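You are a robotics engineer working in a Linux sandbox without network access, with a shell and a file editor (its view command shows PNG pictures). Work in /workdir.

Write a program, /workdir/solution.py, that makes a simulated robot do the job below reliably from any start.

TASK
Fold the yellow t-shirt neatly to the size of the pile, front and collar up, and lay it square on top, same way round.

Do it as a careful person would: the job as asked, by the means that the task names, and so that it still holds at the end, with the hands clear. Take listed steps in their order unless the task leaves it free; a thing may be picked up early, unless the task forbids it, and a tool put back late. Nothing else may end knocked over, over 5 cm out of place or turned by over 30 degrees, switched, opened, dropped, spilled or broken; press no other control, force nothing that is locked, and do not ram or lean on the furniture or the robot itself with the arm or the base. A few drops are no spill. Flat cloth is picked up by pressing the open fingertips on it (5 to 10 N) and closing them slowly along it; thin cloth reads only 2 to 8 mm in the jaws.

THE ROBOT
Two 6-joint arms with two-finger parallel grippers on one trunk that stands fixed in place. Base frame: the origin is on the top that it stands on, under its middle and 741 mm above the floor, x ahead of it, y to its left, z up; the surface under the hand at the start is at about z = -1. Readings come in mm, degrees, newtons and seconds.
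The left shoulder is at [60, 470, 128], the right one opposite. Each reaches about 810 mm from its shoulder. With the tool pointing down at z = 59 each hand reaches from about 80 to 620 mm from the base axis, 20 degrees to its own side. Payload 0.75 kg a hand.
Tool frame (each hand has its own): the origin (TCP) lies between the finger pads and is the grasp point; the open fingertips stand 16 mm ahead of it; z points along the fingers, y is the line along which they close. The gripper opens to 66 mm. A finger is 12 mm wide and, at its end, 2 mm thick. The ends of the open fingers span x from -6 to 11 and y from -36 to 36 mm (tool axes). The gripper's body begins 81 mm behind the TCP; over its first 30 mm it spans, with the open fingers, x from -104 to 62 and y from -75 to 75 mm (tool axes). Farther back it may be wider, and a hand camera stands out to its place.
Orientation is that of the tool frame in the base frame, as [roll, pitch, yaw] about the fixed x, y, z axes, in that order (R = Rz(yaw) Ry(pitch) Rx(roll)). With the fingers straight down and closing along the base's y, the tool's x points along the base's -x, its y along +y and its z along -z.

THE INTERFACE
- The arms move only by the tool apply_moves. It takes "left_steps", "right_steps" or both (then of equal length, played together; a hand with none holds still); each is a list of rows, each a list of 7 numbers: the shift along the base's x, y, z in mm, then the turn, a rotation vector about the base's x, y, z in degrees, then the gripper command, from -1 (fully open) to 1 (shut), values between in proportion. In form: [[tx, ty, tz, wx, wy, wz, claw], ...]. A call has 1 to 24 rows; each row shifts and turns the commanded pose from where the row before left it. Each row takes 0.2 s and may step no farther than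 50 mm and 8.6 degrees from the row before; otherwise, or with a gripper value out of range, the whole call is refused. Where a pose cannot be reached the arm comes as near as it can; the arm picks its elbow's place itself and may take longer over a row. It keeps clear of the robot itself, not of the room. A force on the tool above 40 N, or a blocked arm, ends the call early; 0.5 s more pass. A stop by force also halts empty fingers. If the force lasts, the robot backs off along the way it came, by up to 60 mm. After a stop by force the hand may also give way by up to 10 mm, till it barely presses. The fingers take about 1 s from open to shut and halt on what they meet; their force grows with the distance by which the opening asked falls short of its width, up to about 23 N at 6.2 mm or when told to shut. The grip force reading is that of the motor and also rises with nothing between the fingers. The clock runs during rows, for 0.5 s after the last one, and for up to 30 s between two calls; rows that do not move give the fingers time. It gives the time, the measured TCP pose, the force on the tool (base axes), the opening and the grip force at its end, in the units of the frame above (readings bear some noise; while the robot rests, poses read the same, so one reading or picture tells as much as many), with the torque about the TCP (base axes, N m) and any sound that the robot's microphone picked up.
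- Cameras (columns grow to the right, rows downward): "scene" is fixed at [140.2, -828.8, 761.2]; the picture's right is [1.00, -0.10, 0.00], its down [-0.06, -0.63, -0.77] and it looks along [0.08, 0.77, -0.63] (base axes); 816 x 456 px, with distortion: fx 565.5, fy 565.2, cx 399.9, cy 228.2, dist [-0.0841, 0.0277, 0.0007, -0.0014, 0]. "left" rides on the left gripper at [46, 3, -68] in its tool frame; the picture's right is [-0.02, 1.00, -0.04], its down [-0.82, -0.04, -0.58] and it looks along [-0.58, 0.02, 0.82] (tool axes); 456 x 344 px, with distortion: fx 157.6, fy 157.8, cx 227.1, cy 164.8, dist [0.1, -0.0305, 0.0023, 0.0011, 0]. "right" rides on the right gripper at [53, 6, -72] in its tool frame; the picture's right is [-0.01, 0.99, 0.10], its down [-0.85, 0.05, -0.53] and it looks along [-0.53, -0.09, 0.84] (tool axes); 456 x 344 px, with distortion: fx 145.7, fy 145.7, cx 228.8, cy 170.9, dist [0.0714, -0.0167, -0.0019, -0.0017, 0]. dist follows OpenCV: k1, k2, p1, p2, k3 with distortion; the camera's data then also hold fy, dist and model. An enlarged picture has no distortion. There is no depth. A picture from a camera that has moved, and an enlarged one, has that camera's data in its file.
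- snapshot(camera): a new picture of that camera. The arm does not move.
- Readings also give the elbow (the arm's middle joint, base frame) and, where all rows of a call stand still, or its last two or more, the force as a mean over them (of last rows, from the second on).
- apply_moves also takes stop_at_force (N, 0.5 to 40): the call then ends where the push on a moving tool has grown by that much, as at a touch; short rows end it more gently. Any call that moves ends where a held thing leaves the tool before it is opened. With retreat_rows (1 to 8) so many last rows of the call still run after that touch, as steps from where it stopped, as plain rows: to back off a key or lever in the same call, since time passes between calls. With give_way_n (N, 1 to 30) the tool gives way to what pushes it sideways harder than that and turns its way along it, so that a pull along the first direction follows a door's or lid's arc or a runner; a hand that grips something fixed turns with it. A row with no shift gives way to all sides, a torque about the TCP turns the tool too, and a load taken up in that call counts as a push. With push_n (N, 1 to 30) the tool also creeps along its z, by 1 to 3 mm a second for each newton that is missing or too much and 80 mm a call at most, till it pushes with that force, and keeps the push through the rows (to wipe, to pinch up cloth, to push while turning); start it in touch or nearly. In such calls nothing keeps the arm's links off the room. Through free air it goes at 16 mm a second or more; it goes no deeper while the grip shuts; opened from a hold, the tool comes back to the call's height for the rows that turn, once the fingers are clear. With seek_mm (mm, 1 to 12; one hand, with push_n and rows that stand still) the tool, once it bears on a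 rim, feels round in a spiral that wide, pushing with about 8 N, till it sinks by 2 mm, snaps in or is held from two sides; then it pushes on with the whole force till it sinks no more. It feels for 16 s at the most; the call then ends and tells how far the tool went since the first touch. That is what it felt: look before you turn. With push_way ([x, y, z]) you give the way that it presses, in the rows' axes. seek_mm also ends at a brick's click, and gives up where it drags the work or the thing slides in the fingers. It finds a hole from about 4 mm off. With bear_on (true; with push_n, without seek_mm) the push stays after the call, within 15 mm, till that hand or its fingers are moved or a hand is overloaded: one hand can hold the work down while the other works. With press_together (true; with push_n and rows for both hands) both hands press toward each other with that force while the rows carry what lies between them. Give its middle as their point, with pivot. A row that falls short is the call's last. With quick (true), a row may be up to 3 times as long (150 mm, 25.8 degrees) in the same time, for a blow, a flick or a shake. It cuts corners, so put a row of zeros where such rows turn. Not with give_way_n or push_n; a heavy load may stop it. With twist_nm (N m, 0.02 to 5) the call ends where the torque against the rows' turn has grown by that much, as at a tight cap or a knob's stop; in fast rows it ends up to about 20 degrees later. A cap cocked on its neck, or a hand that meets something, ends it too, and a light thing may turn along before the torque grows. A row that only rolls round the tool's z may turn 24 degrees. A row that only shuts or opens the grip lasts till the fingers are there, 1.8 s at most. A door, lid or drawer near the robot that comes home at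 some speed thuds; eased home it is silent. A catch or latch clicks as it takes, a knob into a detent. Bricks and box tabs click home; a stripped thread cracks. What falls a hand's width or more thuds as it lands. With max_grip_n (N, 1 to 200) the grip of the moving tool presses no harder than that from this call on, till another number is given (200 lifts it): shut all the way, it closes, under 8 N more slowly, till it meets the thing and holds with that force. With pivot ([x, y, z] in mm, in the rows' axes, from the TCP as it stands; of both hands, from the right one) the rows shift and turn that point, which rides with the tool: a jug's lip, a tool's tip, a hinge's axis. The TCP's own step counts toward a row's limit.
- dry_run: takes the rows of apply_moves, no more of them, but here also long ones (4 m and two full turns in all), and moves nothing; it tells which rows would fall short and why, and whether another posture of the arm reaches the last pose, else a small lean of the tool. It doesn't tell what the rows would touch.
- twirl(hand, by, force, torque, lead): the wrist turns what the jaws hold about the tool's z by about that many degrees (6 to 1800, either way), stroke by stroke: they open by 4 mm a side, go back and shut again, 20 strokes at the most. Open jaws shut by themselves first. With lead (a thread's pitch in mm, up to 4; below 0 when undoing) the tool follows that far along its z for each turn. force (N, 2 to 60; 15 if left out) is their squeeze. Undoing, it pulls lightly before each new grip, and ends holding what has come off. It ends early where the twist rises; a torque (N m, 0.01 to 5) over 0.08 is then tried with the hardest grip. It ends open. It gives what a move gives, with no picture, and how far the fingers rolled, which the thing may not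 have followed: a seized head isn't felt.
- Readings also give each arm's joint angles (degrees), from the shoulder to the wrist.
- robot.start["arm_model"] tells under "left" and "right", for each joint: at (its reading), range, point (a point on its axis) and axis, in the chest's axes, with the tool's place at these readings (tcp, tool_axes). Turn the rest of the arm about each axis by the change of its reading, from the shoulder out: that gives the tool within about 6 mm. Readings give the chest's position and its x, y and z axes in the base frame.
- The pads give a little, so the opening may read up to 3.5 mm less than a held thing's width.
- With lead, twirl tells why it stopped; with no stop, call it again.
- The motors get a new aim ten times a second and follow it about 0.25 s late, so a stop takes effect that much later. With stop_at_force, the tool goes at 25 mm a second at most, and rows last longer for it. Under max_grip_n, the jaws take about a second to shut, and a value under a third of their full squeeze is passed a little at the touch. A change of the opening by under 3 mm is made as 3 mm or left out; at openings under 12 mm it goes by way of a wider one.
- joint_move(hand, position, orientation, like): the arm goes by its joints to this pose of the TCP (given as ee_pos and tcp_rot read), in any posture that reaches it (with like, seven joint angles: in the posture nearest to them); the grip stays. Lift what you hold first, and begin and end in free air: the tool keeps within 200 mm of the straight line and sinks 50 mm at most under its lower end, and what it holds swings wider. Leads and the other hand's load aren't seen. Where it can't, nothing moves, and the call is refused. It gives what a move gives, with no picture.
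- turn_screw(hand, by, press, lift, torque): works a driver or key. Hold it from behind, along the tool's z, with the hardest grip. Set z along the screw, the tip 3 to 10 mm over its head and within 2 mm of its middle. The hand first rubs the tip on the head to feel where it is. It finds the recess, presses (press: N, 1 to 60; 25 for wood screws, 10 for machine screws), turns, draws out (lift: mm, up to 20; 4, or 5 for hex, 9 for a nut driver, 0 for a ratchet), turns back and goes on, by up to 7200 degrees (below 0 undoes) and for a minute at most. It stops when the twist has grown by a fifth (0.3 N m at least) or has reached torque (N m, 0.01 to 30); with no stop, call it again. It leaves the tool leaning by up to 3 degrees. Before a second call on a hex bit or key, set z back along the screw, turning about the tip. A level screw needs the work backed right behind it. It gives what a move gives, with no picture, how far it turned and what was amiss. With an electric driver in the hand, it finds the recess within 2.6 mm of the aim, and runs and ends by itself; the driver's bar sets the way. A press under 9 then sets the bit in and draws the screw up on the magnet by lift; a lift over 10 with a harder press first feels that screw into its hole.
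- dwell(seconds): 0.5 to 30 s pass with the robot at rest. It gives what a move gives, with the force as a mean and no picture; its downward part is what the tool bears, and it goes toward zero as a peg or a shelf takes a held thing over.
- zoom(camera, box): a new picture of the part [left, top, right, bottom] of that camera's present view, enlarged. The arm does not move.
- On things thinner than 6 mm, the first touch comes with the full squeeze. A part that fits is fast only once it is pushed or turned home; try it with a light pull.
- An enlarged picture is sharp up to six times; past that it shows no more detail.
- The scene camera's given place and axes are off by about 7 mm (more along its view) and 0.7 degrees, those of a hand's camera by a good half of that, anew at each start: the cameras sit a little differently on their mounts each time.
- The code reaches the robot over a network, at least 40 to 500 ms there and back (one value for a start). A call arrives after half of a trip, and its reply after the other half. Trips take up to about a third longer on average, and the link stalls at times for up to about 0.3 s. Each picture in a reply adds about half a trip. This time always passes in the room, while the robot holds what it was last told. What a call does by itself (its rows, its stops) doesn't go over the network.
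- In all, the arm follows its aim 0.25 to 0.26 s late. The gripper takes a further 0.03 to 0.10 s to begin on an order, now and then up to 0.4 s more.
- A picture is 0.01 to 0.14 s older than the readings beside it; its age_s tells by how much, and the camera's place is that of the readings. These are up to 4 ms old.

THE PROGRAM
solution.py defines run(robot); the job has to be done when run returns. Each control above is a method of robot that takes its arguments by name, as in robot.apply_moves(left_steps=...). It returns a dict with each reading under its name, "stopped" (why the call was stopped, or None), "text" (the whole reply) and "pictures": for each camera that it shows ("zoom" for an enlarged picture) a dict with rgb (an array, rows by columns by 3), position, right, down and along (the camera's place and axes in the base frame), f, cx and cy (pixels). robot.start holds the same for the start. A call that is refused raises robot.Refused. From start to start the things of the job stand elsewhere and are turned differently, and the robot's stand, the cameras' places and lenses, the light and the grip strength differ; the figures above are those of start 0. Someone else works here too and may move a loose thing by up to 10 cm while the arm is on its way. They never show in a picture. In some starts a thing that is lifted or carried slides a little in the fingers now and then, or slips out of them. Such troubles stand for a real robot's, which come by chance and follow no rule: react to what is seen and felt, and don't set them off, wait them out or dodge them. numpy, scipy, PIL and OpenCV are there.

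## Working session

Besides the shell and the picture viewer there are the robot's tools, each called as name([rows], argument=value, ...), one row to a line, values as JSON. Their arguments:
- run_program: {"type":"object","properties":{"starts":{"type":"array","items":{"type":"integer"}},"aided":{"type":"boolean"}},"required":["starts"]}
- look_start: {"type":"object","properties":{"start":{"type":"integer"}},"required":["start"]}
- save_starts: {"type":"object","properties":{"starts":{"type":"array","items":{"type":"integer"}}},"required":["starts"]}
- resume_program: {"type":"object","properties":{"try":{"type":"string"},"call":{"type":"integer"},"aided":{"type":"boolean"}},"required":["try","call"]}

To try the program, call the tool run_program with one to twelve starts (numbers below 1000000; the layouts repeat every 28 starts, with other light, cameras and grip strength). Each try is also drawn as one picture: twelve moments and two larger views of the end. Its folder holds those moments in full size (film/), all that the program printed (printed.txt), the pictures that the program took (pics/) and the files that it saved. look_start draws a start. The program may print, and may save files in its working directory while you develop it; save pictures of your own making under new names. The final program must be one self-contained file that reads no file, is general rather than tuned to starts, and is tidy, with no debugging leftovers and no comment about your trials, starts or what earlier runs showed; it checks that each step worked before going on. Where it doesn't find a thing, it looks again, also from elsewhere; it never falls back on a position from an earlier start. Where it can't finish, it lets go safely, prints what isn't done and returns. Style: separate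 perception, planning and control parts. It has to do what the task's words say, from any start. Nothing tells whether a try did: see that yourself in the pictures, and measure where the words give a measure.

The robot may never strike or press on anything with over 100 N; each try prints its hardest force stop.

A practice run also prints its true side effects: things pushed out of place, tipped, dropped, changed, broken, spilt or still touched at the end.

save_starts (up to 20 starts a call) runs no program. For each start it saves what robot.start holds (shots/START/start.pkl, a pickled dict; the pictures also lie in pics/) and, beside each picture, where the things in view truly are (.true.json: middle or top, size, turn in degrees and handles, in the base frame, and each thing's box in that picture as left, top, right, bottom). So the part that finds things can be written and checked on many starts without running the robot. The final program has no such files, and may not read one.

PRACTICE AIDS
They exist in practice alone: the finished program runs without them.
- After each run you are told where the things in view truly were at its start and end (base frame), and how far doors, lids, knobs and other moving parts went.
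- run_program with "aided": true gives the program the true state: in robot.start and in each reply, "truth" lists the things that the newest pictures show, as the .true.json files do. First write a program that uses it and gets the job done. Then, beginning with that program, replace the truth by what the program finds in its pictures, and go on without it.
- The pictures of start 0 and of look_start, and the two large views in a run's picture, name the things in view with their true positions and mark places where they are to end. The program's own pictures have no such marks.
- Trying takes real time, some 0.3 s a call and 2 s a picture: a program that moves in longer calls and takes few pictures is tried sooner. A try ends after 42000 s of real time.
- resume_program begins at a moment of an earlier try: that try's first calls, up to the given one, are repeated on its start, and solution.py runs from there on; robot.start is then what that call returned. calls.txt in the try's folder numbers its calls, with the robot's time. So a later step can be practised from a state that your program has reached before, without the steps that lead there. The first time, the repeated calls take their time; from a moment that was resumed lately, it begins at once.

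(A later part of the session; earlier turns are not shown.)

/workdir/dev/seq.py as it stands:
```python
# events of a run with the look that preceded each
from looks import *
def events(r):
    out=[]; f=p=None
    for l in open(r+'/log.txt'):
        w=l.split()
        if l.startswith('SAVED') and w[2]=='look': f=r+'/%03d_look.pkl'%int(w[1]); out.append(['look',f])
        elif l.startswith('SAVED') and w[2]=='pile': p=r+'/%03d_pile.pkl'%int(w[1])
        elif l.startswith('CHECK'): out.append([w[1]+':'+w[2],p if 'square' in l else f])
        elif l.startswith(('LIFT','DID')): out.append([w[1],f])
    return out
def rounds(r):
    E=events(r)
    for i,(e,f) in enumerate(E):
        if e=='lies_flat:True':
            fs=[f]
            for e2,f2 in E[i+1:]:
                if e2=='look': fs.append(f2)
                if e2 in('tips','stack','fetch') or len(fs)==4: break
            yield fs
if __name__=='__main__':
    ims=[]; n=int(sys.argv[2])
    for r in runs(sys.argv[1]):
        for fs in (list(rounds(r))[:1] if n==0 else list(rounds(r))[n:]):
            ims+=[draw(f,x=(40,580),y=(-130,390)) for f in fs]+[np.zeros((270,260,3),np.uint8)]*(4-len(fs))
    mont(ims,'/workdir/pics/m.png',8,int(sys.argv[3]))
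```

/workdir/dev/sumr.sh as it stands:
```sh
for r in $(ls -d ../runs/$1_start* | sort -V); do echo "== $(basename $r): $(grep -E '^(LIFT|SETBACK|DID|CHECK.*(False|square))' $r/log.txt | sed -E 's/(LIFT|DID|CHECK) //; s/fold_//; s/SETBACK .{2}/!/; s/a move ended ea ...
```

```bash
cd /workdir/dev; sh sumr.sh 025 | cut -c1-330; for r in ../runs/025_*; do grep TRIAL $r/log.txt | head -3 | sed "s/^TRIAL/${r: -2}/"; done | cut -c1-170; grep -B6 -A1 -m1 'passed its limit' ../runs/025_start69/log.txt | cut -c1-170; python seq2.py 025 200 | cut -c1-100
```

```text
== 025_start50: tips sleeves hem sides half 
== 025_start52: tips hem !the cloth slipped out of the fingers',) tips sleeves ends sleeves hem sides half !the fingers did not catch the cloth',) !the fingers did not catch the cloth',) 
== 025_start53: tips hem lies_flat-NO sleeves hem lies_flat-NO sleeves !the shirt is not where it was seen',) lies_flat-NO sleeves hem !the fingers did not catch the cloth',) sides tips sleeves !the shirt is not where it was seen',) sleeves !it would not come to lie as it should',) 
== 025_start54: tips ends sleeves hem lies_flat-NO sleeves hem sides half 
== 025_start57: tips hem lies_flat-NO sleeves hem lies_flat-NO sleeves hem sides half 
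== 025_start58: tips hem lies_flat-NO sleeves hem lies_flat-NO sleeves hem sides half !the fingers did not catch the cloth',) 
== 025_start62: tips sleeves hem sides half 
== 025_start64: tips hem lies_flat-NO sleeves hem sides !the fingers did not catch the cloth',) half half 
== 025_start69: tips hem lies_flat-NO sleeves hem sides half ! 1 (left hand): the force on the tool passed its limit at 48 N (the readings are from after the stop) 
== 025_start71: tips sleeves ends sleeves ends sleeves hem sides half 
== 025_start73: tips sleeves hem lies_flat-NO sleeves sleeves hem sides half is_parcel-NO 
== 025_start79: tips sleeves hem sides half !the fingers did not catch the cloth',) 
50 A before [-8, -10, -8] after [-25, 30, -27] drop 213 size [214. 188.] gap 140 du [1.9] op [6.6, 8.8] z [12.2  7.8] [  2. -38.   0.   2.]
50 B before [-7, 40, -21] after [-23, 109, -44] drop 218 size [196. 197.] gap 140 du [1.7] op [2.4, 6.3] z [11.1  8. ] [  3. -38.   1.   3.]
50 C before [-41, 104, -58] after [-43, 106, -49] drop 208 size [197. 241.] gap 139 du [1.2] op [2.4, 8.4] z [11.6  6.4] [ -3. -38.   1.   3.]
52 C before [-19, -20, -13] after [-36, 63, -38] drop 219 size [215. 187.] gap 127 du [5.3] op [8.0, 5.6] z [12.1  9.7] [ -9. -39.   1.   6.]
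52 D before [-71, 49, -86] after [-44, 61, -81] drop 237 size [220. 233.] gap 127 du [-2.6] op [1.6, 4.0] z [8.5 9. ] [-35. -29. -10.  10.]
52 E before [-29, 108, -71] after [-71, 96, -50] drop 225 size [213. 229.] gap 159 du [4.3] op [1.2, 6.8] z [5.7 8.7] [ -6. -27.   2.   7.]
54 D before [-13, 10, 2] after [-9, 31, -15] drop 216 size [222. 170.] gap 121 du [4.5] op [5.9, 6.5] z [10.4  9.6] [-19. -37. -10.  13.]
54 E before [-22, 20, -42] after [-33, 56, -46] drop 209 size [211. 182.] gap 133 du [8.5] op [6.5, 6.8] z [10.7  6.4] [ -6. -39.   0.   5.]
54 F before [-42, 66, -45] after [-64, 132, -66] drop 203 size [194. 197.] gap 136 du [2.6] op [2.2, 6.8] z [8.6 7.9] [ -6. -30.   7.  31.]
57 E before [-1, 13, -18] after [-16, 24, -42] drop 191 size [211. 189.] gap 136 du [-1.5] op [7.8, 7.8] z [11.4  6.1] [ -1. -39.   1.   4.]
57 F before [-4, 18, -41] after [-10, 55, -40] drop 200 size [202. 189.] gap 131 du [2.3] op [5.9, 6.8] z [10.2  9.2] [  0. -31.   1.  31.]
57 A before [-10, 52, -38] after [-16, 72, -43] drop 195 size [202. 188.] gap 135 du [-2.2] op [5.7, 6.2] z [10.   5.2] [ -1. -39.   1.   4.]
58 F before [-2, 11, -6] after [-5, 28, -21] drop 205 size [213. 191.] gap 138 du [-1.4] op [5.9, 7.6] z [11.1  9.1] [ -3. -31.   4.  32.]
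58 A before [-13, 14, -35] after [-25, 17, -29] drop 207 size [210. 202.] gap 134 du [6.9] op [3.8, 8.1] z [11.5  7.7] [ -2. -38.  -1.   5.]
58 B before [-34, 30, -42] after [-30, 96, -28] drop 213 size [209. 205.] gap 119 du [1.3] op [2.2, 7.8] z [9.9 8.3] [ -6. -38.   2.  12.]
62 A before [-16, 4, -25] after [-31, 40, -49] drop 204 size [219. 189.] gap 136 du [1.1] op [4.8, 7.0] z [11.5  9.4] [ -3. -40.   1.   4.]
62 F before [-21, 59, -43] after [-19, 79, -49] drop 203 size [208. 195.] gap 135 du [1.1] op [5.2, 6.3] z [10.3 12.2] [ -3. -31.   4.  31.]
62 E before [-18, 79, -54] after [-20, 85, -46] drop 199 size [205. 199.] gap 134 du [0.8] op [7.0, 8.5] z [9.3 8.9] [ -3. -40.   1.   4.]
64 B before [-16, 10, -26] after [-21, 58, -82] drop 231 size [229. 176.] gap 128 du [0.] op [4.8, 3.0] z [12.1  8. ] [  1. -37.   1.  11.]
64 A before [-5, 97, -103] after [-3, 78, -83] drop 219 size [207. 215.] gap 138 du [-4.4] op [6.7, 2.8] z [10.4  7.6] [  3. -33.   1.  10.]
64 F before [-9, 77, -100] after [1, 79, -133] drop 216 size [197. 209.] gap 138 du [0.2] op [6.2, 3.0] z [ 9.1 10. ] [  1. -32.   0.  32.]
69 C before [-18, 23, -30] after [-26, 30, -44] drop 205 size [213. 187.] gap 135 du [3.] op [5.7, 6.1] z [12.5  6. ] [ -2. -40.   0.   4.]
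69 B before [-22, 31, -43] after [-33, 80, -56] drop 215 size [210. 193.] gap 133 du [2.7] op [2.3, 5.7] z [12.2  6.1] [  1. -38.   1.   6.]
69 A before [-40, 85, -94] after [-47, 116, -65] drop 211 size [207. 222.] gap 133 du [0.6] op [2.3, 6.5] z [11.9  5.6] [ -1. -38.   1.   5.]
71 D before [-15, -4, -15] after [-14, 10, -50] drop 200 size [208. 186.] gap 137 du [0.4] op [6.7, 6.7] z [9.5 7.7] [-15. -36. -14.   8.]
71 C before [-11, 6, -70] after [-11, 11, -82] drop 198 size [204. 187.] gap 131 du [2.9] op [5.2, 7.8] z [10.3  8.7] [ -1. -37.   1.   9.]
71 B before [4, 26, -77] after [-2, 97, -71] drop 214 size [197. 195.] gap 126 du [4.8] op [2.6, 5.5] z [12.   8.8] [  1. -45.   1.   1.]
73 E before [-14, 14, -13] after [-2, 38, -36] drop 195 size [213. 205.] gap 150 du [4.2] op [8.0, 7.8] z [11.5  7.8] [ -1. -29.   1.   8.]
73 D before [-16, 48, -47] after [-15, 48, -45] drop 204 size [212. 199.] gap 152 du [2.] op [5.3, 6.2] z [7.7 6.8] [-16. -30. -11.  11.]
73 C before [-16, 53, -51] after [-15, 61, -46] drop 209 size [210. 204.] gap 145 du [2.2] op [4.7, 6.0] z [9.8 6.4] [ -1. -31.   1.   8.]
79 F before [-21, 6, -39] after [-17, 46, -35] drop 216 size [218. 177.] gap 122 du [2.5] op [6.6, 6.3] z [11.2 15.8] [  2. -31.  -1.  32.]
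79 E before [-35, 30, -59] after [-28, 61, -47] drop 205 size [210. 185.] gap 119 du [5.5] op [7.3, 6.6] z [12.  10.5] [  1. -43.   1.   7.]
79 D before [-28, 53, -63] after [-41, 55, -60] drop 207 size [202. 188.] gap 125 du [4.4] op [4.6, 5.9] z [ 9.  10.2] [-13. -44. -10.  11.]
  #306 [3] t484 press/move/follow 1 l [297 259  19  -9 -26 -79] err [-2.8  0.1  3.8] F [-0.4, 0.8, 1.2] op 43.7
  #306 [3] t484 press/move/follow 1 r [334  64  23 -10  12 101] err [-0.9 -3.4 -1.9] F [-4.3, -6.6, 0.6] op 43.7
  #307 [46] t488 pinch/pinch/press 10 l [297 259  19  -9 -26 -79] err [ -1.2   2.3 -20.2] F [-6.2, 8.9, 20.8] op 0.0
  #307 [46] t488 pinch/pinch/press 10 r [334  64  23 -10  12 101] err [ -1.9   2.3 -25.2] F [2.2, 2.5, 7.5] op 4.6
  #308 [27] t490 pinch/let_go/grip 1 l [297 259  -6  -9 -26 -79] err [-17.7   0.    9.9] F [0.0, 0.5, 1.9] op 35.0
  #308 [27] t490 pinch/let_go/grip 1 r [334  64  -7 -10  12 101] err [-6.2  1.6  5.9] F [-4.2, -6.2, -0.8] op 42.6
   !! stopped in row 1 (left hand): the force on the tool passed its limit at 48 N (the readings are from after the stop); the commanded pose is now the measured one ['st
SETBACK ('a move ended early: stopped in row 1 (left hand): the force on the tool passed its limit at 48 N (the readings are from after the stop); the commanded pose is n
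start50 [443. 184.] 0.87 [137, 169, 182] [214. 188.] 0.90 [174, 182, 178]
start52 [438. 179.] 0.86 [124, 162, 170] [211. 186.] 0.89 [163, 176, 183]
start53
start54 [444. 169.] 0.88 [129, 152, 165] [222. 170.] 0.93 [158, 165, 167]
start57 [434. 186.] 0.86 [129, 166, 182] [211. 189.] 0.90 [167, 184, 186]
start58 [433. 189.] 0.86 [137, 174, 185] [213. 191.] 0.89 [176, 186, 185]
start62 [440. 180.] 0.90 [149, 168, 178] [219. 189.] 0.87 [169, 183, 177]
start64 [431. 178.] 0.92 [161, 166, 167] [229. 176.] 0.91 [167, 174, 167]
start69 [444. 184.] 0.86 [140, 168, 182] [213. 187.] 0.92 [174, 178, 180]
start71 [442. 184.] 0.87 [133, 170, 176] [208. 186.] 0.89 [168, 180, 181]
start73 [441. 202.] 0.84 [141, 181, 196] [213. 205.] 0.89 [184, 195, 195]
start79 [442. 174.] 0.87 [128, 158, 170] [218. 177.] 0.91 [157, 172, 165]
```

View /workdir/pics/m.png

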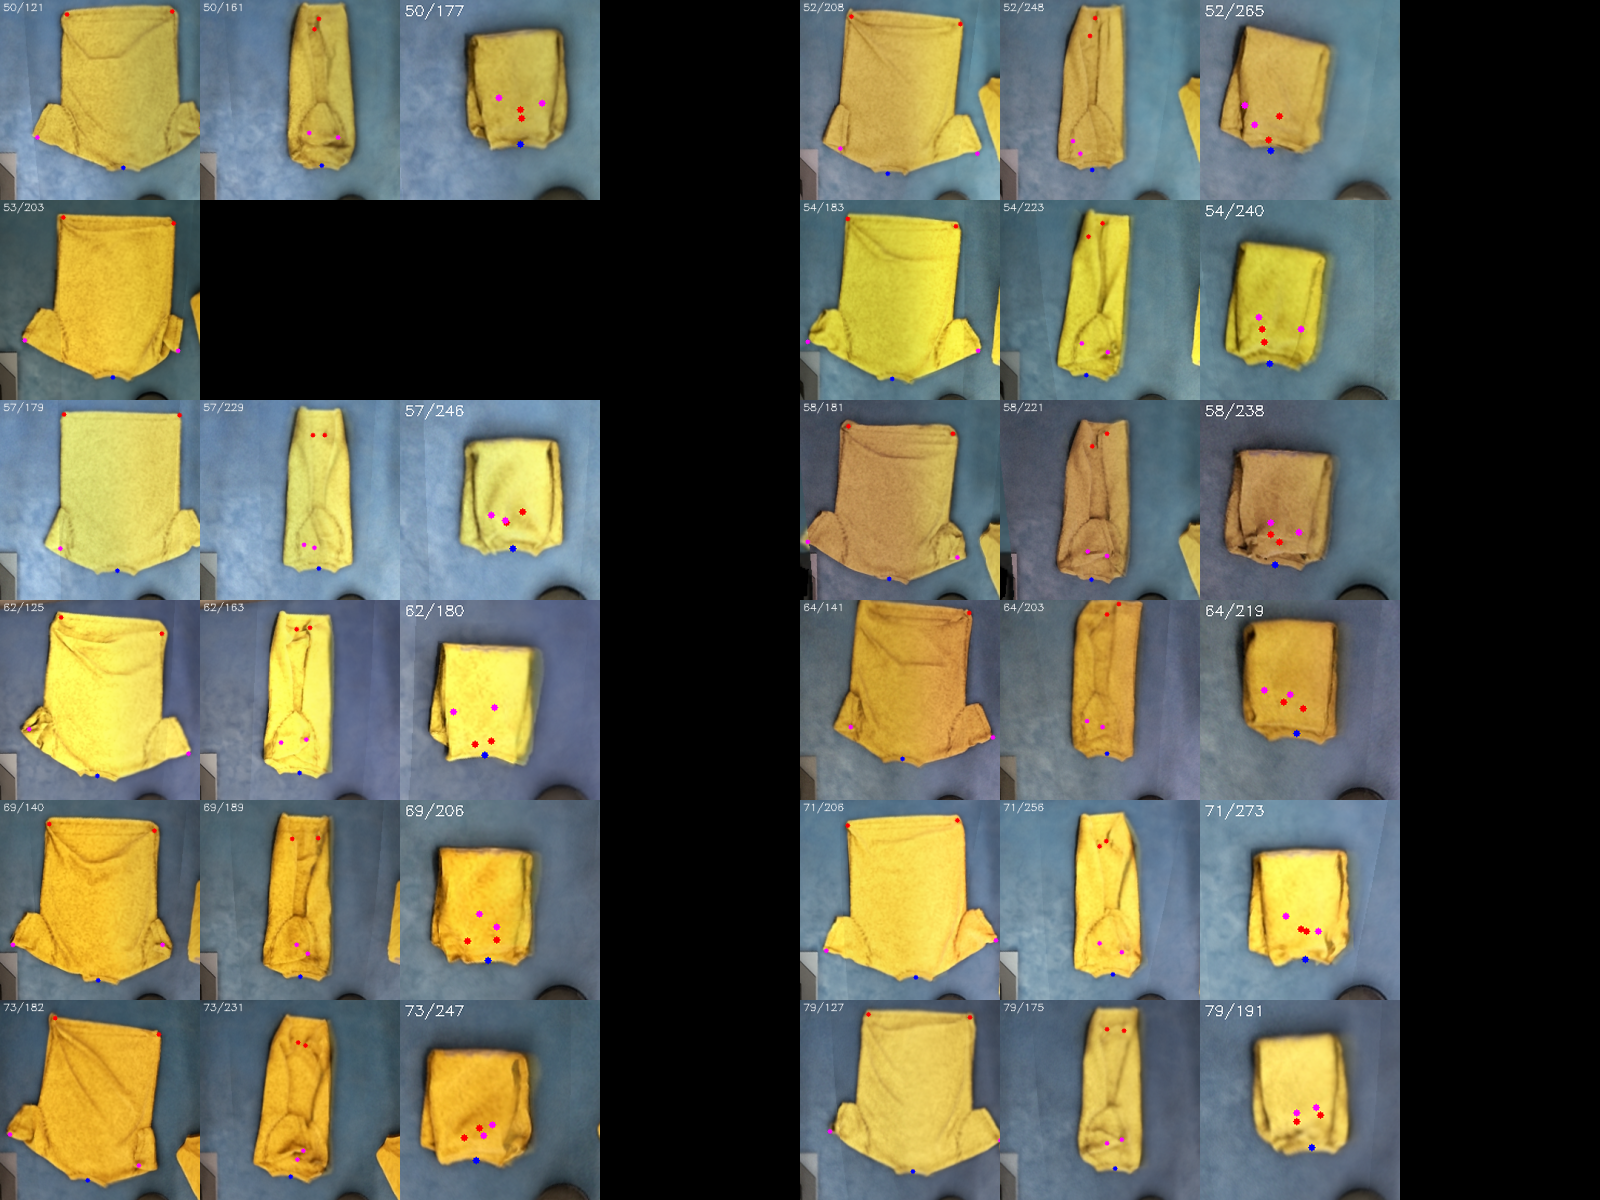

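```bash
cd /workdir; wc -l src/*; cat src/f_plans.py
```

```text
  151 src/a_geometry.py
  186 src/b_cameras.py
  185 src/c_room.py
  198 src/d_shirt.py
  145 src/e_motion.py
  268 src/f_plans.py
  175 src/g_control.py
  280 src/h_job.py
 1588 total
# ======================================================================================
# Planning: where to look, where to take the shirt and where to bring it
# ======================================================================================

ASIDE = np.array([[270, 450, 360, 16, 0, -45], [270, -450, 360, 16, 0, 45]], float)
LOOKS = np.array([[[300, 260, 390, 8, -15, -90], [300, -100, 380, 2, 30, 90]],
                  [[320, 380, 410, 16, -3, -90], [300, -160, 390, 9, 10, 90]]], float)
SIDEWAYS = np.array([[322.0, -10.0], [322.0, 245.0]])
NEAREST_HANG, FULL_REACH = 95, 780
NEAREST_HEM_HANG, DRAG = 35, 25
SLOPE = ((0, 1), (0.25, 0.64), (0.58, 0.27), (0.82, 0.09), (1, 0))
END_RISE = 0.22
HEM_INSET, SHOULDER_INSET, OVER, GRIP_INSET = 22, 3, -6, 18
RISE, ARC = 12, 0.85


def survey_poses(k, shift):
    """Poses high over the table that work all joints of an arm while its camera looks down."""
    side, poses = (-1, 1)[k], []
    for x, y, z, out, across, turn in [
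            (230, -470, 380, 22, 0, 90), (370, -400, 380, 8, 5, 115), (200, -320, 390, 18, 0, 0),
            (120, -260, 350, 12, 0, -55), (250, -240, 260, -12, 0, 10), (150, -120, 370, 12, 0, -50),
            (230, -60, 270, 0, -5, -10), (330, -20, 340, 30, 0, 60), (370, -170, 290, -5, 22, 105),
            (330, -120, 400, 16, 0, 35), (290, -260, 410, 14, -8, 70)]:
        place = np.array([x + shift, side * y, z - shift])
        radial = outward(HANDS[k], place)
        lean = out * heading(radial) + side * across * heading(radial + 90)
        poses.append(np.r_[place, lean, radial + side * turn])
    return poses


def pose_over_pile(k, pile, mount, turn):
    """A pose that puts a hand's camera straight above the pile."""
    radial = outward(HANDS[k], pile.frame.origin)
    yaw = radial + turn
    pose = np.r_[pile.frame.origin, pile.top + 420, 16 * heading(radial) - 4 * heading(yaw), yaw]
    pose[:3] -= tool_axes(pose) @ mount
    return pose


def bare_spot(room):
    """A place for the left hand to feel the table's height."""
    score = np.minimum(signed_distance(room.bare), 110) - 0.2 * norm(MAP - [380, 200])
    return MAP[np.unravel_index(score.argmax(), score.shape)]


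def choose_place(room):
    """Where the shirt is to lie flat: a frame at the middle of its hem, pointing to its collar."""
    length, width = room.pile.size * [SHIRT_LENGTH, 0.5]
    half = [(0, BODY_WIDTH), (0.3, BODY_WIDTH), (0.55, 0.85 * SLEEVE_SPAN), (0.8, SLEEVE_SPAN),
            (0.93, BODY_WIDTH), (1, 0.6)]
    shape = [(a * length, side * b * width) for a, b in half for side in (1, -1)]

    def cost(frame):
        points = frame.world(shape)
        gaps = [room.pile.gap(points) - 35, -room.wall.local(points)[:, 0] - 45,
                (norm(points[:, None] - DRUMS[:, :2]) - DRUMS[:, 2]).min(1) - 38]
        gaps += [norm(points[:, None] - room.things).min(1) - 70] if len(room.things) else []
        middle_line = frame.world([(0, width), (0.75 * length, -40)])
        gaps.append(690 - norm(middle_line - SHOULDER["right"][:2]))
        return ((np.minimum(np.concatenate(gaps), 0) ** 2).sum() - 2 * frame.origin[0]
                + 0.5 * frame.world((length / 2, 0))[1] + bearing(-frame.along) ** 2)

    return min((Frame(np.array([x, y], float), -heading(angle)) for x in range(480, 551, 10)
                for y in range(40, 241, 10) for angle in range(-15, 11, 5)), key=cost)


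@dataclass
class Hold:
    """A way to take the shirt: for both hands a place on its edge and the way in from there."""
    places: np.ndarray
    inward: np.ndarray
    bite: float                 # how far in from the edge the inner finger comes down
    route: object               # gives the poses that follow, from the poses of the pinch
    moving: np.ndarray
    cost: float = 0.0
    leans: np.ndarray = 0.0
    spare: float = 8.0          # how far outside the edge the outer finger comes down

    @property
    def opening(self):
        return self.bite + self.spare

    def pinches(self, planner):
        """The safe poses for the pinch, each with how awkward it is."""
        places, moving = self.places + (self.bite - self.opening / 2) * self.inward, self.moving
        radial = np.array([outward(hand, place) for hand, place in zip(HANDS, places)])
        yaws = radial + wrap(bearing(self.inward) + 90 - radial, 180)
        upright = np.c_[places, [planner.room.table] * 2, np.zeros((2, 2)) + self.leans]
        wished = np.array([
            np.where(moving[:, None], np.c_[upright, yaws - 180 * np.sign(yaws - radial) * flip], ASIDE)
            for flip in {tuple(moving & flip) for flip in ((0, 0), (0, 1), (1, 0), (1, 1))}])
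        poses = planner.settle(wished, moving, level=1.5 * moving)
        strain = (0.5 * norm((poses - wished)[..., 3:5]) + abs(poses - wished)[..., 5]
                  + 0.2 * abs(poses[..., 5] - radial) + 170 * abs(tool_axes(poses)[..., 2, 1]))
        costs = self.cost + strain @ moving + 5 * planner.faults(poses).max(-1)
        return [(cost, pose) for cost, pose in zip(costs, poses) if planner.is_safe(pose)]


def choose_hold(planner, holds):
    """The easiest of some holds whose route is safe all along, with the poses of its pinch; or None."""
    options = [(cost, hold, goal) for hold in holds for cost, goal in hold.pinches(planner)]
    best, lowest = None, np.inf
    for cost, hold, goal in sorted(options, key=lambda option: option[0]):
        if cost > lowest - 10:
            break
        try:
            track = planner.track(goal, hold.route(goal), hold.moving)
        except Setback:
            continue
        off = (track[-1] - hold.route(goal)[-1])[hold.moving]
        cost += (0.4 * norm(off[:, 3:5]) + abs(off[:, 5])).sum() + 3 * planner.faults(track).max()
        if cost < lowest:
            best, lowest = (hold, goal), cost
    return best


def holding_poses(start, stations, keep_lean=False):
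    """Poses of both hands for stations (middle, height, bearing from right to left, width)."""
    first, poses = bearing(start[0] - start[1]), []
    yaws = start[:, 5] + wrap(first - start[:, 5], 180)
    for middle, height, angle, width in stations:
        leans = keep_lean * np.outer(start[:, 3:5] @ heading(first), heading(angle))
        poses.append(np.c_[middle + np.outer([0.5, -0.5], width * heading(angle)), [height] * 2,
                           leans, yaws + wrap(angle - 90) - wrap(first - 90)])
    return poses


@dataclass
class Lay:
    """A route that lets the shirt hang from both hands and then draws it out flat behind them."""
    start: np.ndarray
    end: np.ndarray
    angle: float
    floor: float
    length: float
    widest: float

    def lift(self, taken):
        middle, across = taken[:, :2].mean(0), (taken[0] - taken[1])[:2]
        angle = 90 + wrap(bearing(across) - 90)
        return holding_poses(taken, [
            (middle + part * (self.start - middle), self.floor + rise * self.length,
             angle + part * (self.angle - angle), norm(across) - 15)
            for part, rise in ((0.1, 0.5), (0.4, 0.95), (0.7, 1), (1, 1))])

    def slope(self, taken, width):
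        return holding_poses(taken, [
            (self.start + part * (self.end - self.start), self.floor + 14 + drop * (self.length - 14),
             self.angle, width)
            for part, drop in SLOPE])

    def __call__(self, taken):
        return self.lift(taken) + self.slope(taken, max(self.widest, norm((taken[0] - taken[1])[:2]) - 15))


def spreading_holds(shirt, part, pair, front_up, place, room):
    """The two ways round to take a pair of corners, each with the lay that suits it.

    The shirt is to end back up with its hem away from the robot.  If the hands have it the wrong
    way round for that, they lay it sideways, from where they can take it the other way round.
    """
    length, width = room.pile.size
    for left, right in (pair, pair[::-1]):
        across = left.place - right.place
        trails_near = leftward(across) @ (shirt.centre - right.place) > 0
        wrong = {"sleeves": trails_near != front_up, "hem": trails_near == front_up}.get(part, False)
        widest = {"tips": 0, "hem": BODY_WIDTH * width - 25}.get(part, 2.25 * width)
        hang = length * (1.65 if part == "sleeves" else 2)
        if part == "sleeves" and wrong:
            lay = Lay(*SIDEWAYS, 0, room.table, hang, widest)
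        else:
            end = place.world((25 if part == "hem" else 40, 0))
            nearest = max(NEAREST_HEM_HANG, end[0] - hang - DRAG) if part == "hem" else NEAREST_HANG
            start = end + place.along * (nearest - end[0]) / place.along[0]
            start[1] = min(start[1], SHOULDERS[0, 1] - 170 - max(widest, norm(across) - 30) / 2)
            lay = Lay(start, end, bearing(-place.along) + 90, room.table, hang, widest)
        yield Hold(np.array([left.place, right.place]), np.array([left.inward, right.inward]),
                   24 if part == "hem" else 38, lay, BOTH, 2 * abs(wrap(bearing(across) - 110)) + 300 * wrong)


def drawing_route(start, place, room):
    """Poses that lift the shirt clear by one hand, whichever it is, and draw it out on its place."""
    poses = [raised(start, max(room.table + 300 - start[:, 2].min(), 0))]
    for along, height in ((330, 450), (260, 300), (150, 120), (30, 25)):
        spot = place.world((along, 0))
        poses.append(np.array([[*spot, room.table + height, 0, 0, outward(hand, spot)] for hand in HANDS]))
    return poses


def fetching_holds(shirt, place, room, tried):
    """Holds by one hand at any corner, from which the shirt hangs free and falls open."""
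    return [Hold(np.array([corner.place] * 2), np.array([corner.inward] * 2), 30,
                 lambda taken: drawing_route(taken, place, room), only(k),
                 200 * sum(norm(corner.place - spot) < 40 for spot in tried)
                 - 0.3 * (corner.sharpness + corner.place @ place.along))
            for corner in shirt.corners for k in range(2)]


def folding_hold(places, crease, moving, rise, bite):
    """A hold that turns the edge at places over a crease without pulling at the rest."""
    targets = crease.mirrored(places)
    way = unit(targets - places)

    def route(taken):
        travel = targets - (bite - 8) * way - taken[:, :2]
        return [np.c_[taken[:, :2] + part * travel,
                      taken[:, 2] + rise + ARC * min(part, 1 - part) * norm(travel),
                      (1 - part) * taken[:, 3:5] - 25 * part * way, taken[:, 5]]
                for part in (0.06, 0.25, 0.45, 0.6, 0.8, 1)]

    return Hold(places, way, bite, route, moving)


def side_folds(shirt, toward, side, room):
    """Holds that fold one side in: for both hands at once, and for one hand in two steps.

    Taken alone, the hem's corner is turned about a line to the armpit, so as not to drag the sleeve.
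    """
    frame, length = shirt.axis(toward)
    half = room.pile.size[1] / 2
    foot, head = frame.world([(0, side * (half - HEM_INSET)), (length, side * (half - SHOULDER_INSET))])
    crease, slant = line_through(foot, head), line_through(foot, shirt.edge_at(frame, 0, 0.48 * length, side))
    grips = np.array([shirt.side_grip(frame, length, part, side) for part in ("hem", "sleeve")])
    at_once = [folding_hold(places, crease, BOTH, RISE, 24) for places in (grips, grips[::-1])]
    in_steps = [[folding_hold(np.array([grip, grip]), line, only(k), RISE, 24) for k in range(2)]
                for grip, line in zip(grips, (slant, crease))]
    return at_once, in_steps


def half_fold(shirt, toward, room):
    """The hold that lays the hem of a strip on its collar."""
    strip = fit_block(shirt.mask, 0, toward)
    end = strip.size[0] / 2
    frame = line_through(shirt.middle_at(strip.frame, 30 - end), shirt.middle_at(strip.frame, end - 90))
    reach = np.clip(shirt.width_at(frame, 0) / 2 - 20, 46, 58)
    places = np.array([shirt.edge_at(frame, 1, side, -1) for side in (-reach, reach)])
    middle = (frame.local(places)[:, 0].mean() + frame.local(shirt.edge)[:, 0].max() + OVER) / 2
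    crease = Frame(frame.world((middle, 0)), leftward(frame.along))
    return folding_hold(places, crease, BOTH, RISE + 6, 32)


def stacking_hold(shirt, parcel, room, bite=34):
    """A hold that lifts a folded shirt by its fold and draws it onto the pile over the collar's edge."""
    pile, length = room.pile, parcel.size[0] - bite + 4
    fold = parcel.frame.local([shirt.edge_at(parcel.frame, 1, side, -1) for side in (-55, 55)])[:, 0].mean()
    sides = [parcel.frame.local(shirt.edge_at(parcel.frame, 0, fold + bite, side))[1] - side * GRIP_INSET
             for side in (-1, 1)]
    places = parcel.frame.world([(fold, side) for side in sides])

    def route(taken):
        middle, across = taken[:, :2].mean(0), (taken[0] - taken[1])[:2]
        stations = [(middle + part * length * parcel.frame.along, height, bearing(across), norm(across))
                    for part, height in ((0.3, room.table + 0.55 * length), (0.4, pile.top + length + 30))]
        for part, rise in ((-0.06, 1.15), (-0.06, 0.9), (0.15, 0.72), (0.45, 0.44), (0.75, 0.06 + END_RISE), (1, END_RISE)):
            stations.append((pile.frame.world((parcel.size[0] / 2 - part * length, 0)),
                             pile.top + rise * length, bearing(pile.frame.along) + 90, norm(across)))
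        poses = np.array(holding_poses(taken, stations, keep_lean=True))
        reach = poses[..., :2] - SHOULDERS
        poses[..., :2] -= (unit(reach) * np.maximum(norm(reach) - FULL_REACH, 0)[..., None]).sum(1)[:, None]
        return poses

    # A hand that has to lean to reach the pile leans from the start, so as not to twist its corner.
    beyond = norm(pile.frame.origin - SHOULDERS) - 620
    leans = np.outer(np.clip(0.3 * beyond, 0, 35) * [1, -1], leftward(parcel.frame.along))
    return Hold(places, np.array([parcel.frame.along] * 2), bite, route, BOTH, leans=leans)
```

```bash
cd /workdir; cat src/g_control.py src/h_job.py
```

```text
# ======================================================================================
# Control
# ======================================================================================

OPEN, AJAR, SHUT = -1.0, -0.3, 1.0
PRESS = 7.0
CREEP = 3.5     # how far a hand gives way from its shoulder as it presses
WIDEST_OPENING, HELD_OPENING = 66.0, 0.4


def claw_for(opening):
    return 1 - 2 * opening / WIDEST_OPENING


class Arms:
    """Moves the hands in true, calibrated coordinates.  `moving` says which of the two take part."""

    def __init__(self, robot, calibration, planner):
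        self.robot, self.calibration, self.planner = robot, calibration, planner
        self.reading = robot.start
        self.claws = np.array([OPEN, OPEN])
        self.aim = self.poses()

    def poses(self):
        return np.array([pose_from(hand, *turn_joints(hand, *read_tool(self.reading, hand),
                                                      self.calibration.offsets(hand)))
                         for hand in HANDS])

    def holding(self):
        openings = np.array([self.reading[hand + "_opening"] for hand in HANDS])
        return (self.claws == SHUT) & (openings > HELD_OPENING)

    def tension(self):
        """How hard the hands are pulled toward each other."""
        pull = np.subtract(self.reading["right_force"], self.reading["left_force"])
        return pull @ unit((self.aim[0] - self.aim[1])[:3]) / 2

    def view(self, camera):
        picture = self.robot.snapshot(camera=camera)["pictures"][camera]
        return self.calibration.correct(View(camera, picture))

    def send(self, rows, moving, **options):
        """Plays rows (n x 2 x 7)."""
        for first in range(0, len(rows), 24):
            steps = {hand + "_steps": np.array(rows)[first:first + 24, k].tolist()
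                     for k, hand in enumerate(HANDS) if moving[k]}
            try:
                self.reading = self.robot.apply_moves(**steps, **options)
                blocked = "would meet" in self.reading["text"]
                trouble = "the robot is in its own way" if blocked else self.reading["stopped"]
            except self.robot.Refused as refusal:
                trouble = refusal
            if trouble:
                self.aim = self.poses()
                raise Setback(f"a move ended early: {trouble}")

    def rows(self, track, shift, turn):
        """Rows as long as is allowed along a track, in the motors' own coordinates."""
        places, turns = [], []
        for k, hand in enumerate(HANDS):
            tools = [turn_joints(hand, pose[:3], tool_axes(pose), -self.calibration.offsets(hand))
                     for pose in track[:, k]]
            places.append([tip - TCP_TO_TIP * axes[:, 2] for tip, axes in tools])
            turns.append([axes for _, axes in tools])
        places, turns = np.array(places), np.array(turns)

        def step(i, j):
            between = Rotation.from_matrix(turns[:, j] @ np.swapaxes(turns[:, i], 1, 2))
            row = np.c_[places[:, j] - places[:, i], between.as_rotvec(degrees=True)]
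            return row, max(norm(row[:, :3]).max() / shift, norm(row[:, 3:]).max() / turn)

        rows, i = [], 0
        for j in range(1, len(track)):
            if j == len(track) - 1 or step(i, j + 1)[1] > 1:
                row, size = step(i, j)
                parts = int(size) + 1
                rows, i = rows + [np.c_[row / parts, self.claws]] * parts, j
        return rows

    def still(self):
        return np.c_[np.zeros((2, 6)), self.claws]

    def follow(self, track, moving, speed):
        quick = speed > 245
        rows = self.rows(track, speed / 5, 20 if quick else 8.4) + [self.still()] * quick
        self.aim = track[-1].copy()
        self.send(rows, moving, quick=quick)
        lag = self.poses() - self.aim
        lag[:, 5] = wrap(lag[:, 5])
        if norm(lag[moving, :3]).max() > 45:
            self.aim = self.poses()
            raise Setback("a hand did not get where it was sent")
        if quick:
            self.aim[moving] += 0.5 * lag[moving]

    def move(self, waypoints, moving=BOTH, speed=200):
        """Goes through waypoints at up to a speed in mm/s."""
        self.follow(self.planner.patient_track(self.aim, waypoints, moving), moving, speed)

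    def travel(self, goal, moving=BOTH):
        """Takes empty hands to a goal quickly."""
        self.follow(self.planner.free_track(self.aim, goal, moving), moving, 500)

    def trim(self, goal, moving):
        """Takes out what the soft joints have left over."""
        for _ in range(2):
            left_over = (goal - self.poses()) * [1, 1, 1, 0, 0, 0]
            off = moving & (norm(left_over * [1, 1, 0.5, 0, 0, 0]) > 4.5)
            if off.any():
                self.move([self.aim + 0.8 * left_over], off)

    def level(self):
        """Brings both hands to one height, so that what hangs from them hangs straight."""
        sag = self.aim[:, 2].mean() - self.poses()[:, 2]
        if np.ptp(sag) > 5:
            self.carry([self.aim + np.outer(sag, [0, 0, 1, 0, 0, 0])])

    def grip(self, claw, moving=BOTH):
        self.claws[moving] = claw
        self.send([self.still()], moving)

    def approach(self, goal, moving, opening):
        self.claws[moving] = claw_for(opening)
        self.travel(raised(goal, 110), moving)
        self.move([raised(goal, 50)], moving)

    def press(self, goal, moving, claw, hover=12):
        """Comes down on a place, presses the fingertips on it and then sets the claws."""
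        above = raised(goal, hover + 6)
        above[:, :2] -= CREEP * unit(goal[:, :2] - SHOULDERS)
        self.move([above], moving)
        left_over = (above - self.poses()) * [0.6, 0.6, 0.7, 0, 0, 0]
        self.move([raised(self.aim + left_over, -6)], moving)
        rows = [self.still()] * int(3 + hover / 4)
        self.claws[moving] = claw
        self.send(rows + [self.still()], moving, push_n=PRESS, push_way=[0, 0, -1])
        self.aim[moving, 2] = self.poses()[moving, 2] - 5

    def pinch(self, goal, moving=BOTH, hover=12):
        self.press(goal, moving, SHUT, hover)
        if not self.holding()[moving].all():
            self.let_go(moving)
            raise Setback("the fingers did not catch the cloth")

    def carry(self, waypoints, moving=BOTH, speed=190):
        self.move(waypoints, moving, speed)
        if not self.holding()[moving].all():
            raise Setback("the cloth slipped out of the fingers")

    def withdraw(self, moving=BOTH):
        """Lifts the hands off the work: back along the fingers, or else away from the robot."""
        moving = moving & (self.aim[:, 2] < 200)
        if not moving.any():
            return
        away = raised(self.aim, 50)
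        away[:, :3] -= 40 * tool_axes(self.aim)[..., 2]
        try:
            self.move([away], moving, speed=240)
        except Setback:
            self.move([self.aim + [60, 0, 90, 0, 0, 0]], moving, speed=240)

    def let_go(self, moving=BOTH):
        self.grip(AJAR, moving)
        self.withdraw(moving)

    def smooth_off(self, strokes, moving=BOTH, opening=16):
        """Opens a little and strokes the held edges flat on the way out."""
        self.grip(claw_for(opening), moving)
        end = self.aim + np.c_[strokes, np.zeros((2, 4))]
        try:
            self.move([end, raised(end, 70)], moving, speed=120)
        except Setback:
            self.withdraw(moving)


# ======================================================================================
# The job
# ======================================================================================

MOST_STEPS, MOST_MISSES = 40, 7
LIFTS = ("tips", "ends", "sleeves", "hem")
FOLD_STROKE = 15
TWO = True
STROKE = 12


class Job:
    """Looks at the shirt, does the step that its state calls for, and looks again."""

    def __init__(self, robot):
        self.calibration = Calibration(robot.start)
        self.planner = Planner(Room())
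        self.arms = Arms(robot, self.calibration, self.planner)
        self.place = None               # where the shirt is to lie flat
        self.last = None                # the last step, unless the shirt was disturbed since
        self.held = self.trail = None   # where the hands last let go of it, and which way it trailed
        self.misses = 0                 # steps in a row that ended before they moved the shirt
        self.tried = []                 # the places at which they went for it

    @property
    def room(self):
        return self.planner.room

    # ---- looking

    def survey(self, shift):
        """Calibrates arms and cameras, and finds the table, the wall and the pile."""
        arms = self.arms
        arms.claws[:] = OPEN
        arms.travel(ASIDE)
        views = [arms.view("scene")]
        for k, hand in enumerate(HANDS):
            for pose in survey_poses(k, shift):
                arms.travel(np.array([pose, pose]), only(k))
                views.append(arms.view(hand))
            arms.travel(ASIDE, only(k))
        points = self.calibration.fit(views)
        arms.aim = arms.poses()
        self.planner.room = map_room(views[1:], points)
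        self.planner.room = self.measure_pile()
        self.feel_table()
        self.place = choose_place(self.room)

    def views_of(self, pile):
        k = int(pile.frame.origin[1] < 0)
        poses, views = ASIDE.copy(), []
        self.arms.claws[:] = OPEN
        for turn in (-90, 90):
            poses[k] = pose_over_pile(k, pile, self.calibration.mounts[HANDS[k]][0], turn)
            self.arms.travel(poses)
            views.append(self.arms.view(HANDS[k]))
        return views

    def measure_pile(self):
        """The room with the pile as seen from straight above, following it if it isn't where it was."""
        room = self.room
        for _ in range(3):
            before = room.pile
            top = PileTop(self.views_of(before), room, before.top - 6)
            room = replace(room, pile=top.block(before.top), sample=top)
            if norm(room.pile.frame.origin - before.frame.origin) < 20:
                break
        return room

    def find_pile_again(self):
        room = self.measure_pile()
        if abs(room.pile.size - self.room.pile.size).max() < 10:
            self.planner.room = room

    def feel_table(self):
        spot = bare_spot(self.room)
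        goal = np.array([[*spot, -5, 0, 0, outward("left", spot)], self.arms.aim[1]])
        self.arms.approach(goal, only(0), 13)
        self.arms.press(goal, only(0), claw_for(13), hover=25)
        self.room.table = self.arms.poses()[0, 2]
        self.arms.withdraw(only(0))

    def look(self):
        """The shirt on the table, or None if it isn't seen there from the sides either."""
        self.arms.claws[:] = OPEN
        views = []
        for stations in (LOOKS, [ASIDE]):
            for poses in stations:
                self.arms.travel(poses)
                views += [self.arms.view(hand) for hand in HANDS]
            if find_shirt(views, replace(self.room, pile=self.room.pile.loaded())):
                return find_shirt(views, self.room)
        return None

    # ---- spreading

    def take(self, shirt, choice, thickness=3):
        """Pinches the shirt's edge in a chosen hold, aiming by a close look."""
        if choice is None:
            raise Setback("the hands cannot get at the shirt there")
        arms, (hold, goal) = self.arms, choice
        self.tried += list(hold.places[hold.moving])
        if not hold.moving.all():
            arms.travel(ASIDE, ~hold.moving)
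        arms.approach(goal, hold.moving, hold.opening)
        shifts = np.array([
            shirt.shift_seen(arms.view(HANDS[k]), goal[k, :2], self.room.table + 0.6 * thickness,
                             least=0.6 - 0.3 * self.misses)
            for k in np.flatnonzero(hold.moving)])
        if thickness > 3:   # on a folded shirt the two hands stay abreast
            shifts = hold.inward[0] * (shifts @ hold.inward[0]).mean()
        goal[hold.moving, :2] += shifts
        self.pinch(goal, hold.moving, hover=9 + thickness)
        goal[hold.moving, 2] = arms.poses()[hold.moving, 2]
        return hold, goal

    def pinch(self, goal, moving, hover):
        self.arms.pinch(goal, moving, hover)
        self.last, self.misses, self.tried = None, 0, []

    def next_corners(self, shirt):
        """Parts and corners by which to lift the shirt next, the most promising first."""
        width = BODY_WIDTH * self.room.pile.size[1]
        if self.last in LIFTS:
            ends = shirt.free_ends(self.held)
            if self.last in ("hem", "ends") and (pair := shirt.hem(width, -self.trail, 0.58)):
                if self.last == "ends" and not shirt.printed:
                    yield "hem", pair
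                yield "sleeves", ends
            yield "hem", shirt.hem(width, self.trail, 0.45 if self.last == "sleeves" else 0.7)
            yield "sleeves", shirt.sleeves(self.held)
            yield "ends", ends
            yield "sleeves", shirt.with_held(max(ends, key=lambda end: end.place @ self.trail), self.held)
        for pair in shirt.tips()[:4]:
            yield "tips", pair

    def choose_lift(self, shirt):
        front_up = shirt.printed or self.last == "sleeves"
        for part, pair in self.next_corners(shirt):
            if pair and span(pair) > 140:
                holds = spreading_holds(shirt, part, pair, front_up, self.place, self.room)
                if choice := choose_hold(self.planner, holds):
                    return part, choice
        return None, None

    def spread(self, shirt):
        """Lifts the shirt by two corners, draws the hands apart till it is taut and lays it out."""
        part, choice = self.choose_lift(shirt)
        hold, taken = self.take(shirt, choice)
        arms, lay, pulls = self.arms, hold.route, []
        arms.carry(lay.lift(taken), speed=240)
        width = norm((arms.aim[0] - arms.aim[1])[:2])
        while width < lay.widest - 5:
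            width = min(width + 20, lay.widest)
            arms.carry(lay.slope(taken, width)[:1], speed=110)
            pulls.append(arms.tension())
            if pulls[-1] > max(min(pulls) + 4, 6.5):
                width -= 10
                break
        arms.level()
        arms.carry(lay.slope(taken, width)[1:])
        self.held, self.trail = arms.poses()[:, :2], unit(lay.start - lay.end)
        arms.smooth_off(30 * unit(np.outer([0.4, -0.4], heading(lay.angle)) - self.trail))
        self.last = part

    # ---- folding

    def fold_over(self, shirt, holds, thickness=3):
        hold, taken = self.take(shirt, choose_hold(self.planner, holds), thickness)
        self.arms.carry(hold.route(taken), hold.moving, speed=150)
        self.arms.trim(hold.route(taken)[-1], hold.moving)
        self.arms.smooth_off(FOLD_STROKE * hold.inward, hold.moving)

    def fold_sides(self, shirt):
        for side in (1, -1):
            at_once, in_steps = side_folds(shirt, self.place.along, side, self.room)
            for holds in [at_once] if TWO and choose_hold(self.planner, at_once) else in_steps:
                self.fold_over(shirt, holds)
        self.last = "sides"

    def fold_half(self, shirt):
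        self.fold_over(shirt, [half_fold(shirt, self.place.along, self.room)], thickness=8)
        self.last = "half"

    def stack(self, shirt):
        """Turns the folded shirt over onto the pile."""
        self.find_pile_again()
        parcel = fit_block(shirt.mask, 0, self.place.along)
        choice = choose_hold(self.planner, [stacking_hold(shirt, parcel, self.room)])
        hold, taken = self.take(shirt, choice, thickness=18)
        arms, route = self.arms, hold.route(taken)
        arms.carry(route[:3])
        arms.level()
        arms.carry(route[3:], speed=120)
        arms.trim(route[-1], BOTH)
        arms.smooth_off(np.outer([-STROKE] * 2, self.room.pile.frame.along), opening=26)
        self.last = "stack"

    # ---- recovering

    def set_down(self):
        """Frees the hands; what one of them still holds is first drawn out on the table."""
        arms, holding = self.arms, self.arms.holding()
        holding = only(0) if holding.all() else holding
        arms.let_go(~holding)
        arms.travel(ASIDE, ~holding)
        if holding.any():
            arms.move(drawing_route(arms.aim, self.place, self.room), holding)
            arms.let_go(holding)

    def fetch(self, shirt):
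        """Starts afresh with a shirt that is badly folded or that two hands cannot get at."""
        self.take(shirt, choose_hold(self.planner, fetching_holds(shirt, self.place, self.room, self.tried)))
        self.set_down()

    def take_off_pile(self):
        pile = self.room.pile
        moving = only(int(pile.frame.origin[1] < 0))
        spot = pile.frame.world(40 * heading(180 + 135 * self.misses))
        goal = np.array([[*spot, pile.top + 10, 0, 0, outward(hand, spot)] for hand in HANDS])
        self.arms.travel(ASIDE)
        self.arms.approach(goal, moving, 55)
        self.pinch(goal, moving, hover=30)
        self.set_down()

    # ---- the whole

    def step(self):
        """Does what comes next, if the last step has worked; tells whether the job is done."""
        pile, toward = self.room.pile, self.place.along
        if self.last == "stack" and self.misses < 2 and lies_square(self.views_of(pile), self.room):
            return True
        shirt = self.look()
        if shirt is None:
            self.take_off_pile()
        elif self.misses >= 3:
            self.fetch(shirt)
        elif self.last == "hem" and lies_flat(shirt, pile, toward):
            self.fold_sides(shirt)
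        elif self.last == "sides" and is_strip(shirt, pile, toward):
            self.fold_half(shirt)
        elif self.last == "half" and is_parcel(shirt, pile, toward):
            self.stack(shirt)
        elif self.last in ("sides", "half"):
            self.fetch(shirt)
        else:
            self.spread(shirt)
        return False

    def work(self):
        for shift in (0, 20, -20):
            if self.place is None:
                with suppress(Setback):
                    self.survey(shift)
        if self.place is None:
            raise Setback("the pile was not found")
        for _ in range(MOST_STEPS):
            try:
                if self.step():
                    return
            except Setback as setback:
                self.misses += 1
                if self.misses > MOST_MISSES:
                    raise
                print(f"Trying again, since {setback}.")
                with suppress(Setback):
                    self.set_down()
                    self.find_pile_again()
        raise Setback("it would not come to lie as it should")


def run(robot):
    job = Job(robot)
    try:
        job.work()
        print("The t-shirt is folded and lies on the pile.")
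    except Setback as setback:
        print(f"Not done: the t-shirt does not lie neatly folded on the pile, since {setback}.")
    with suppress(Setback):
        job.set_down()
```

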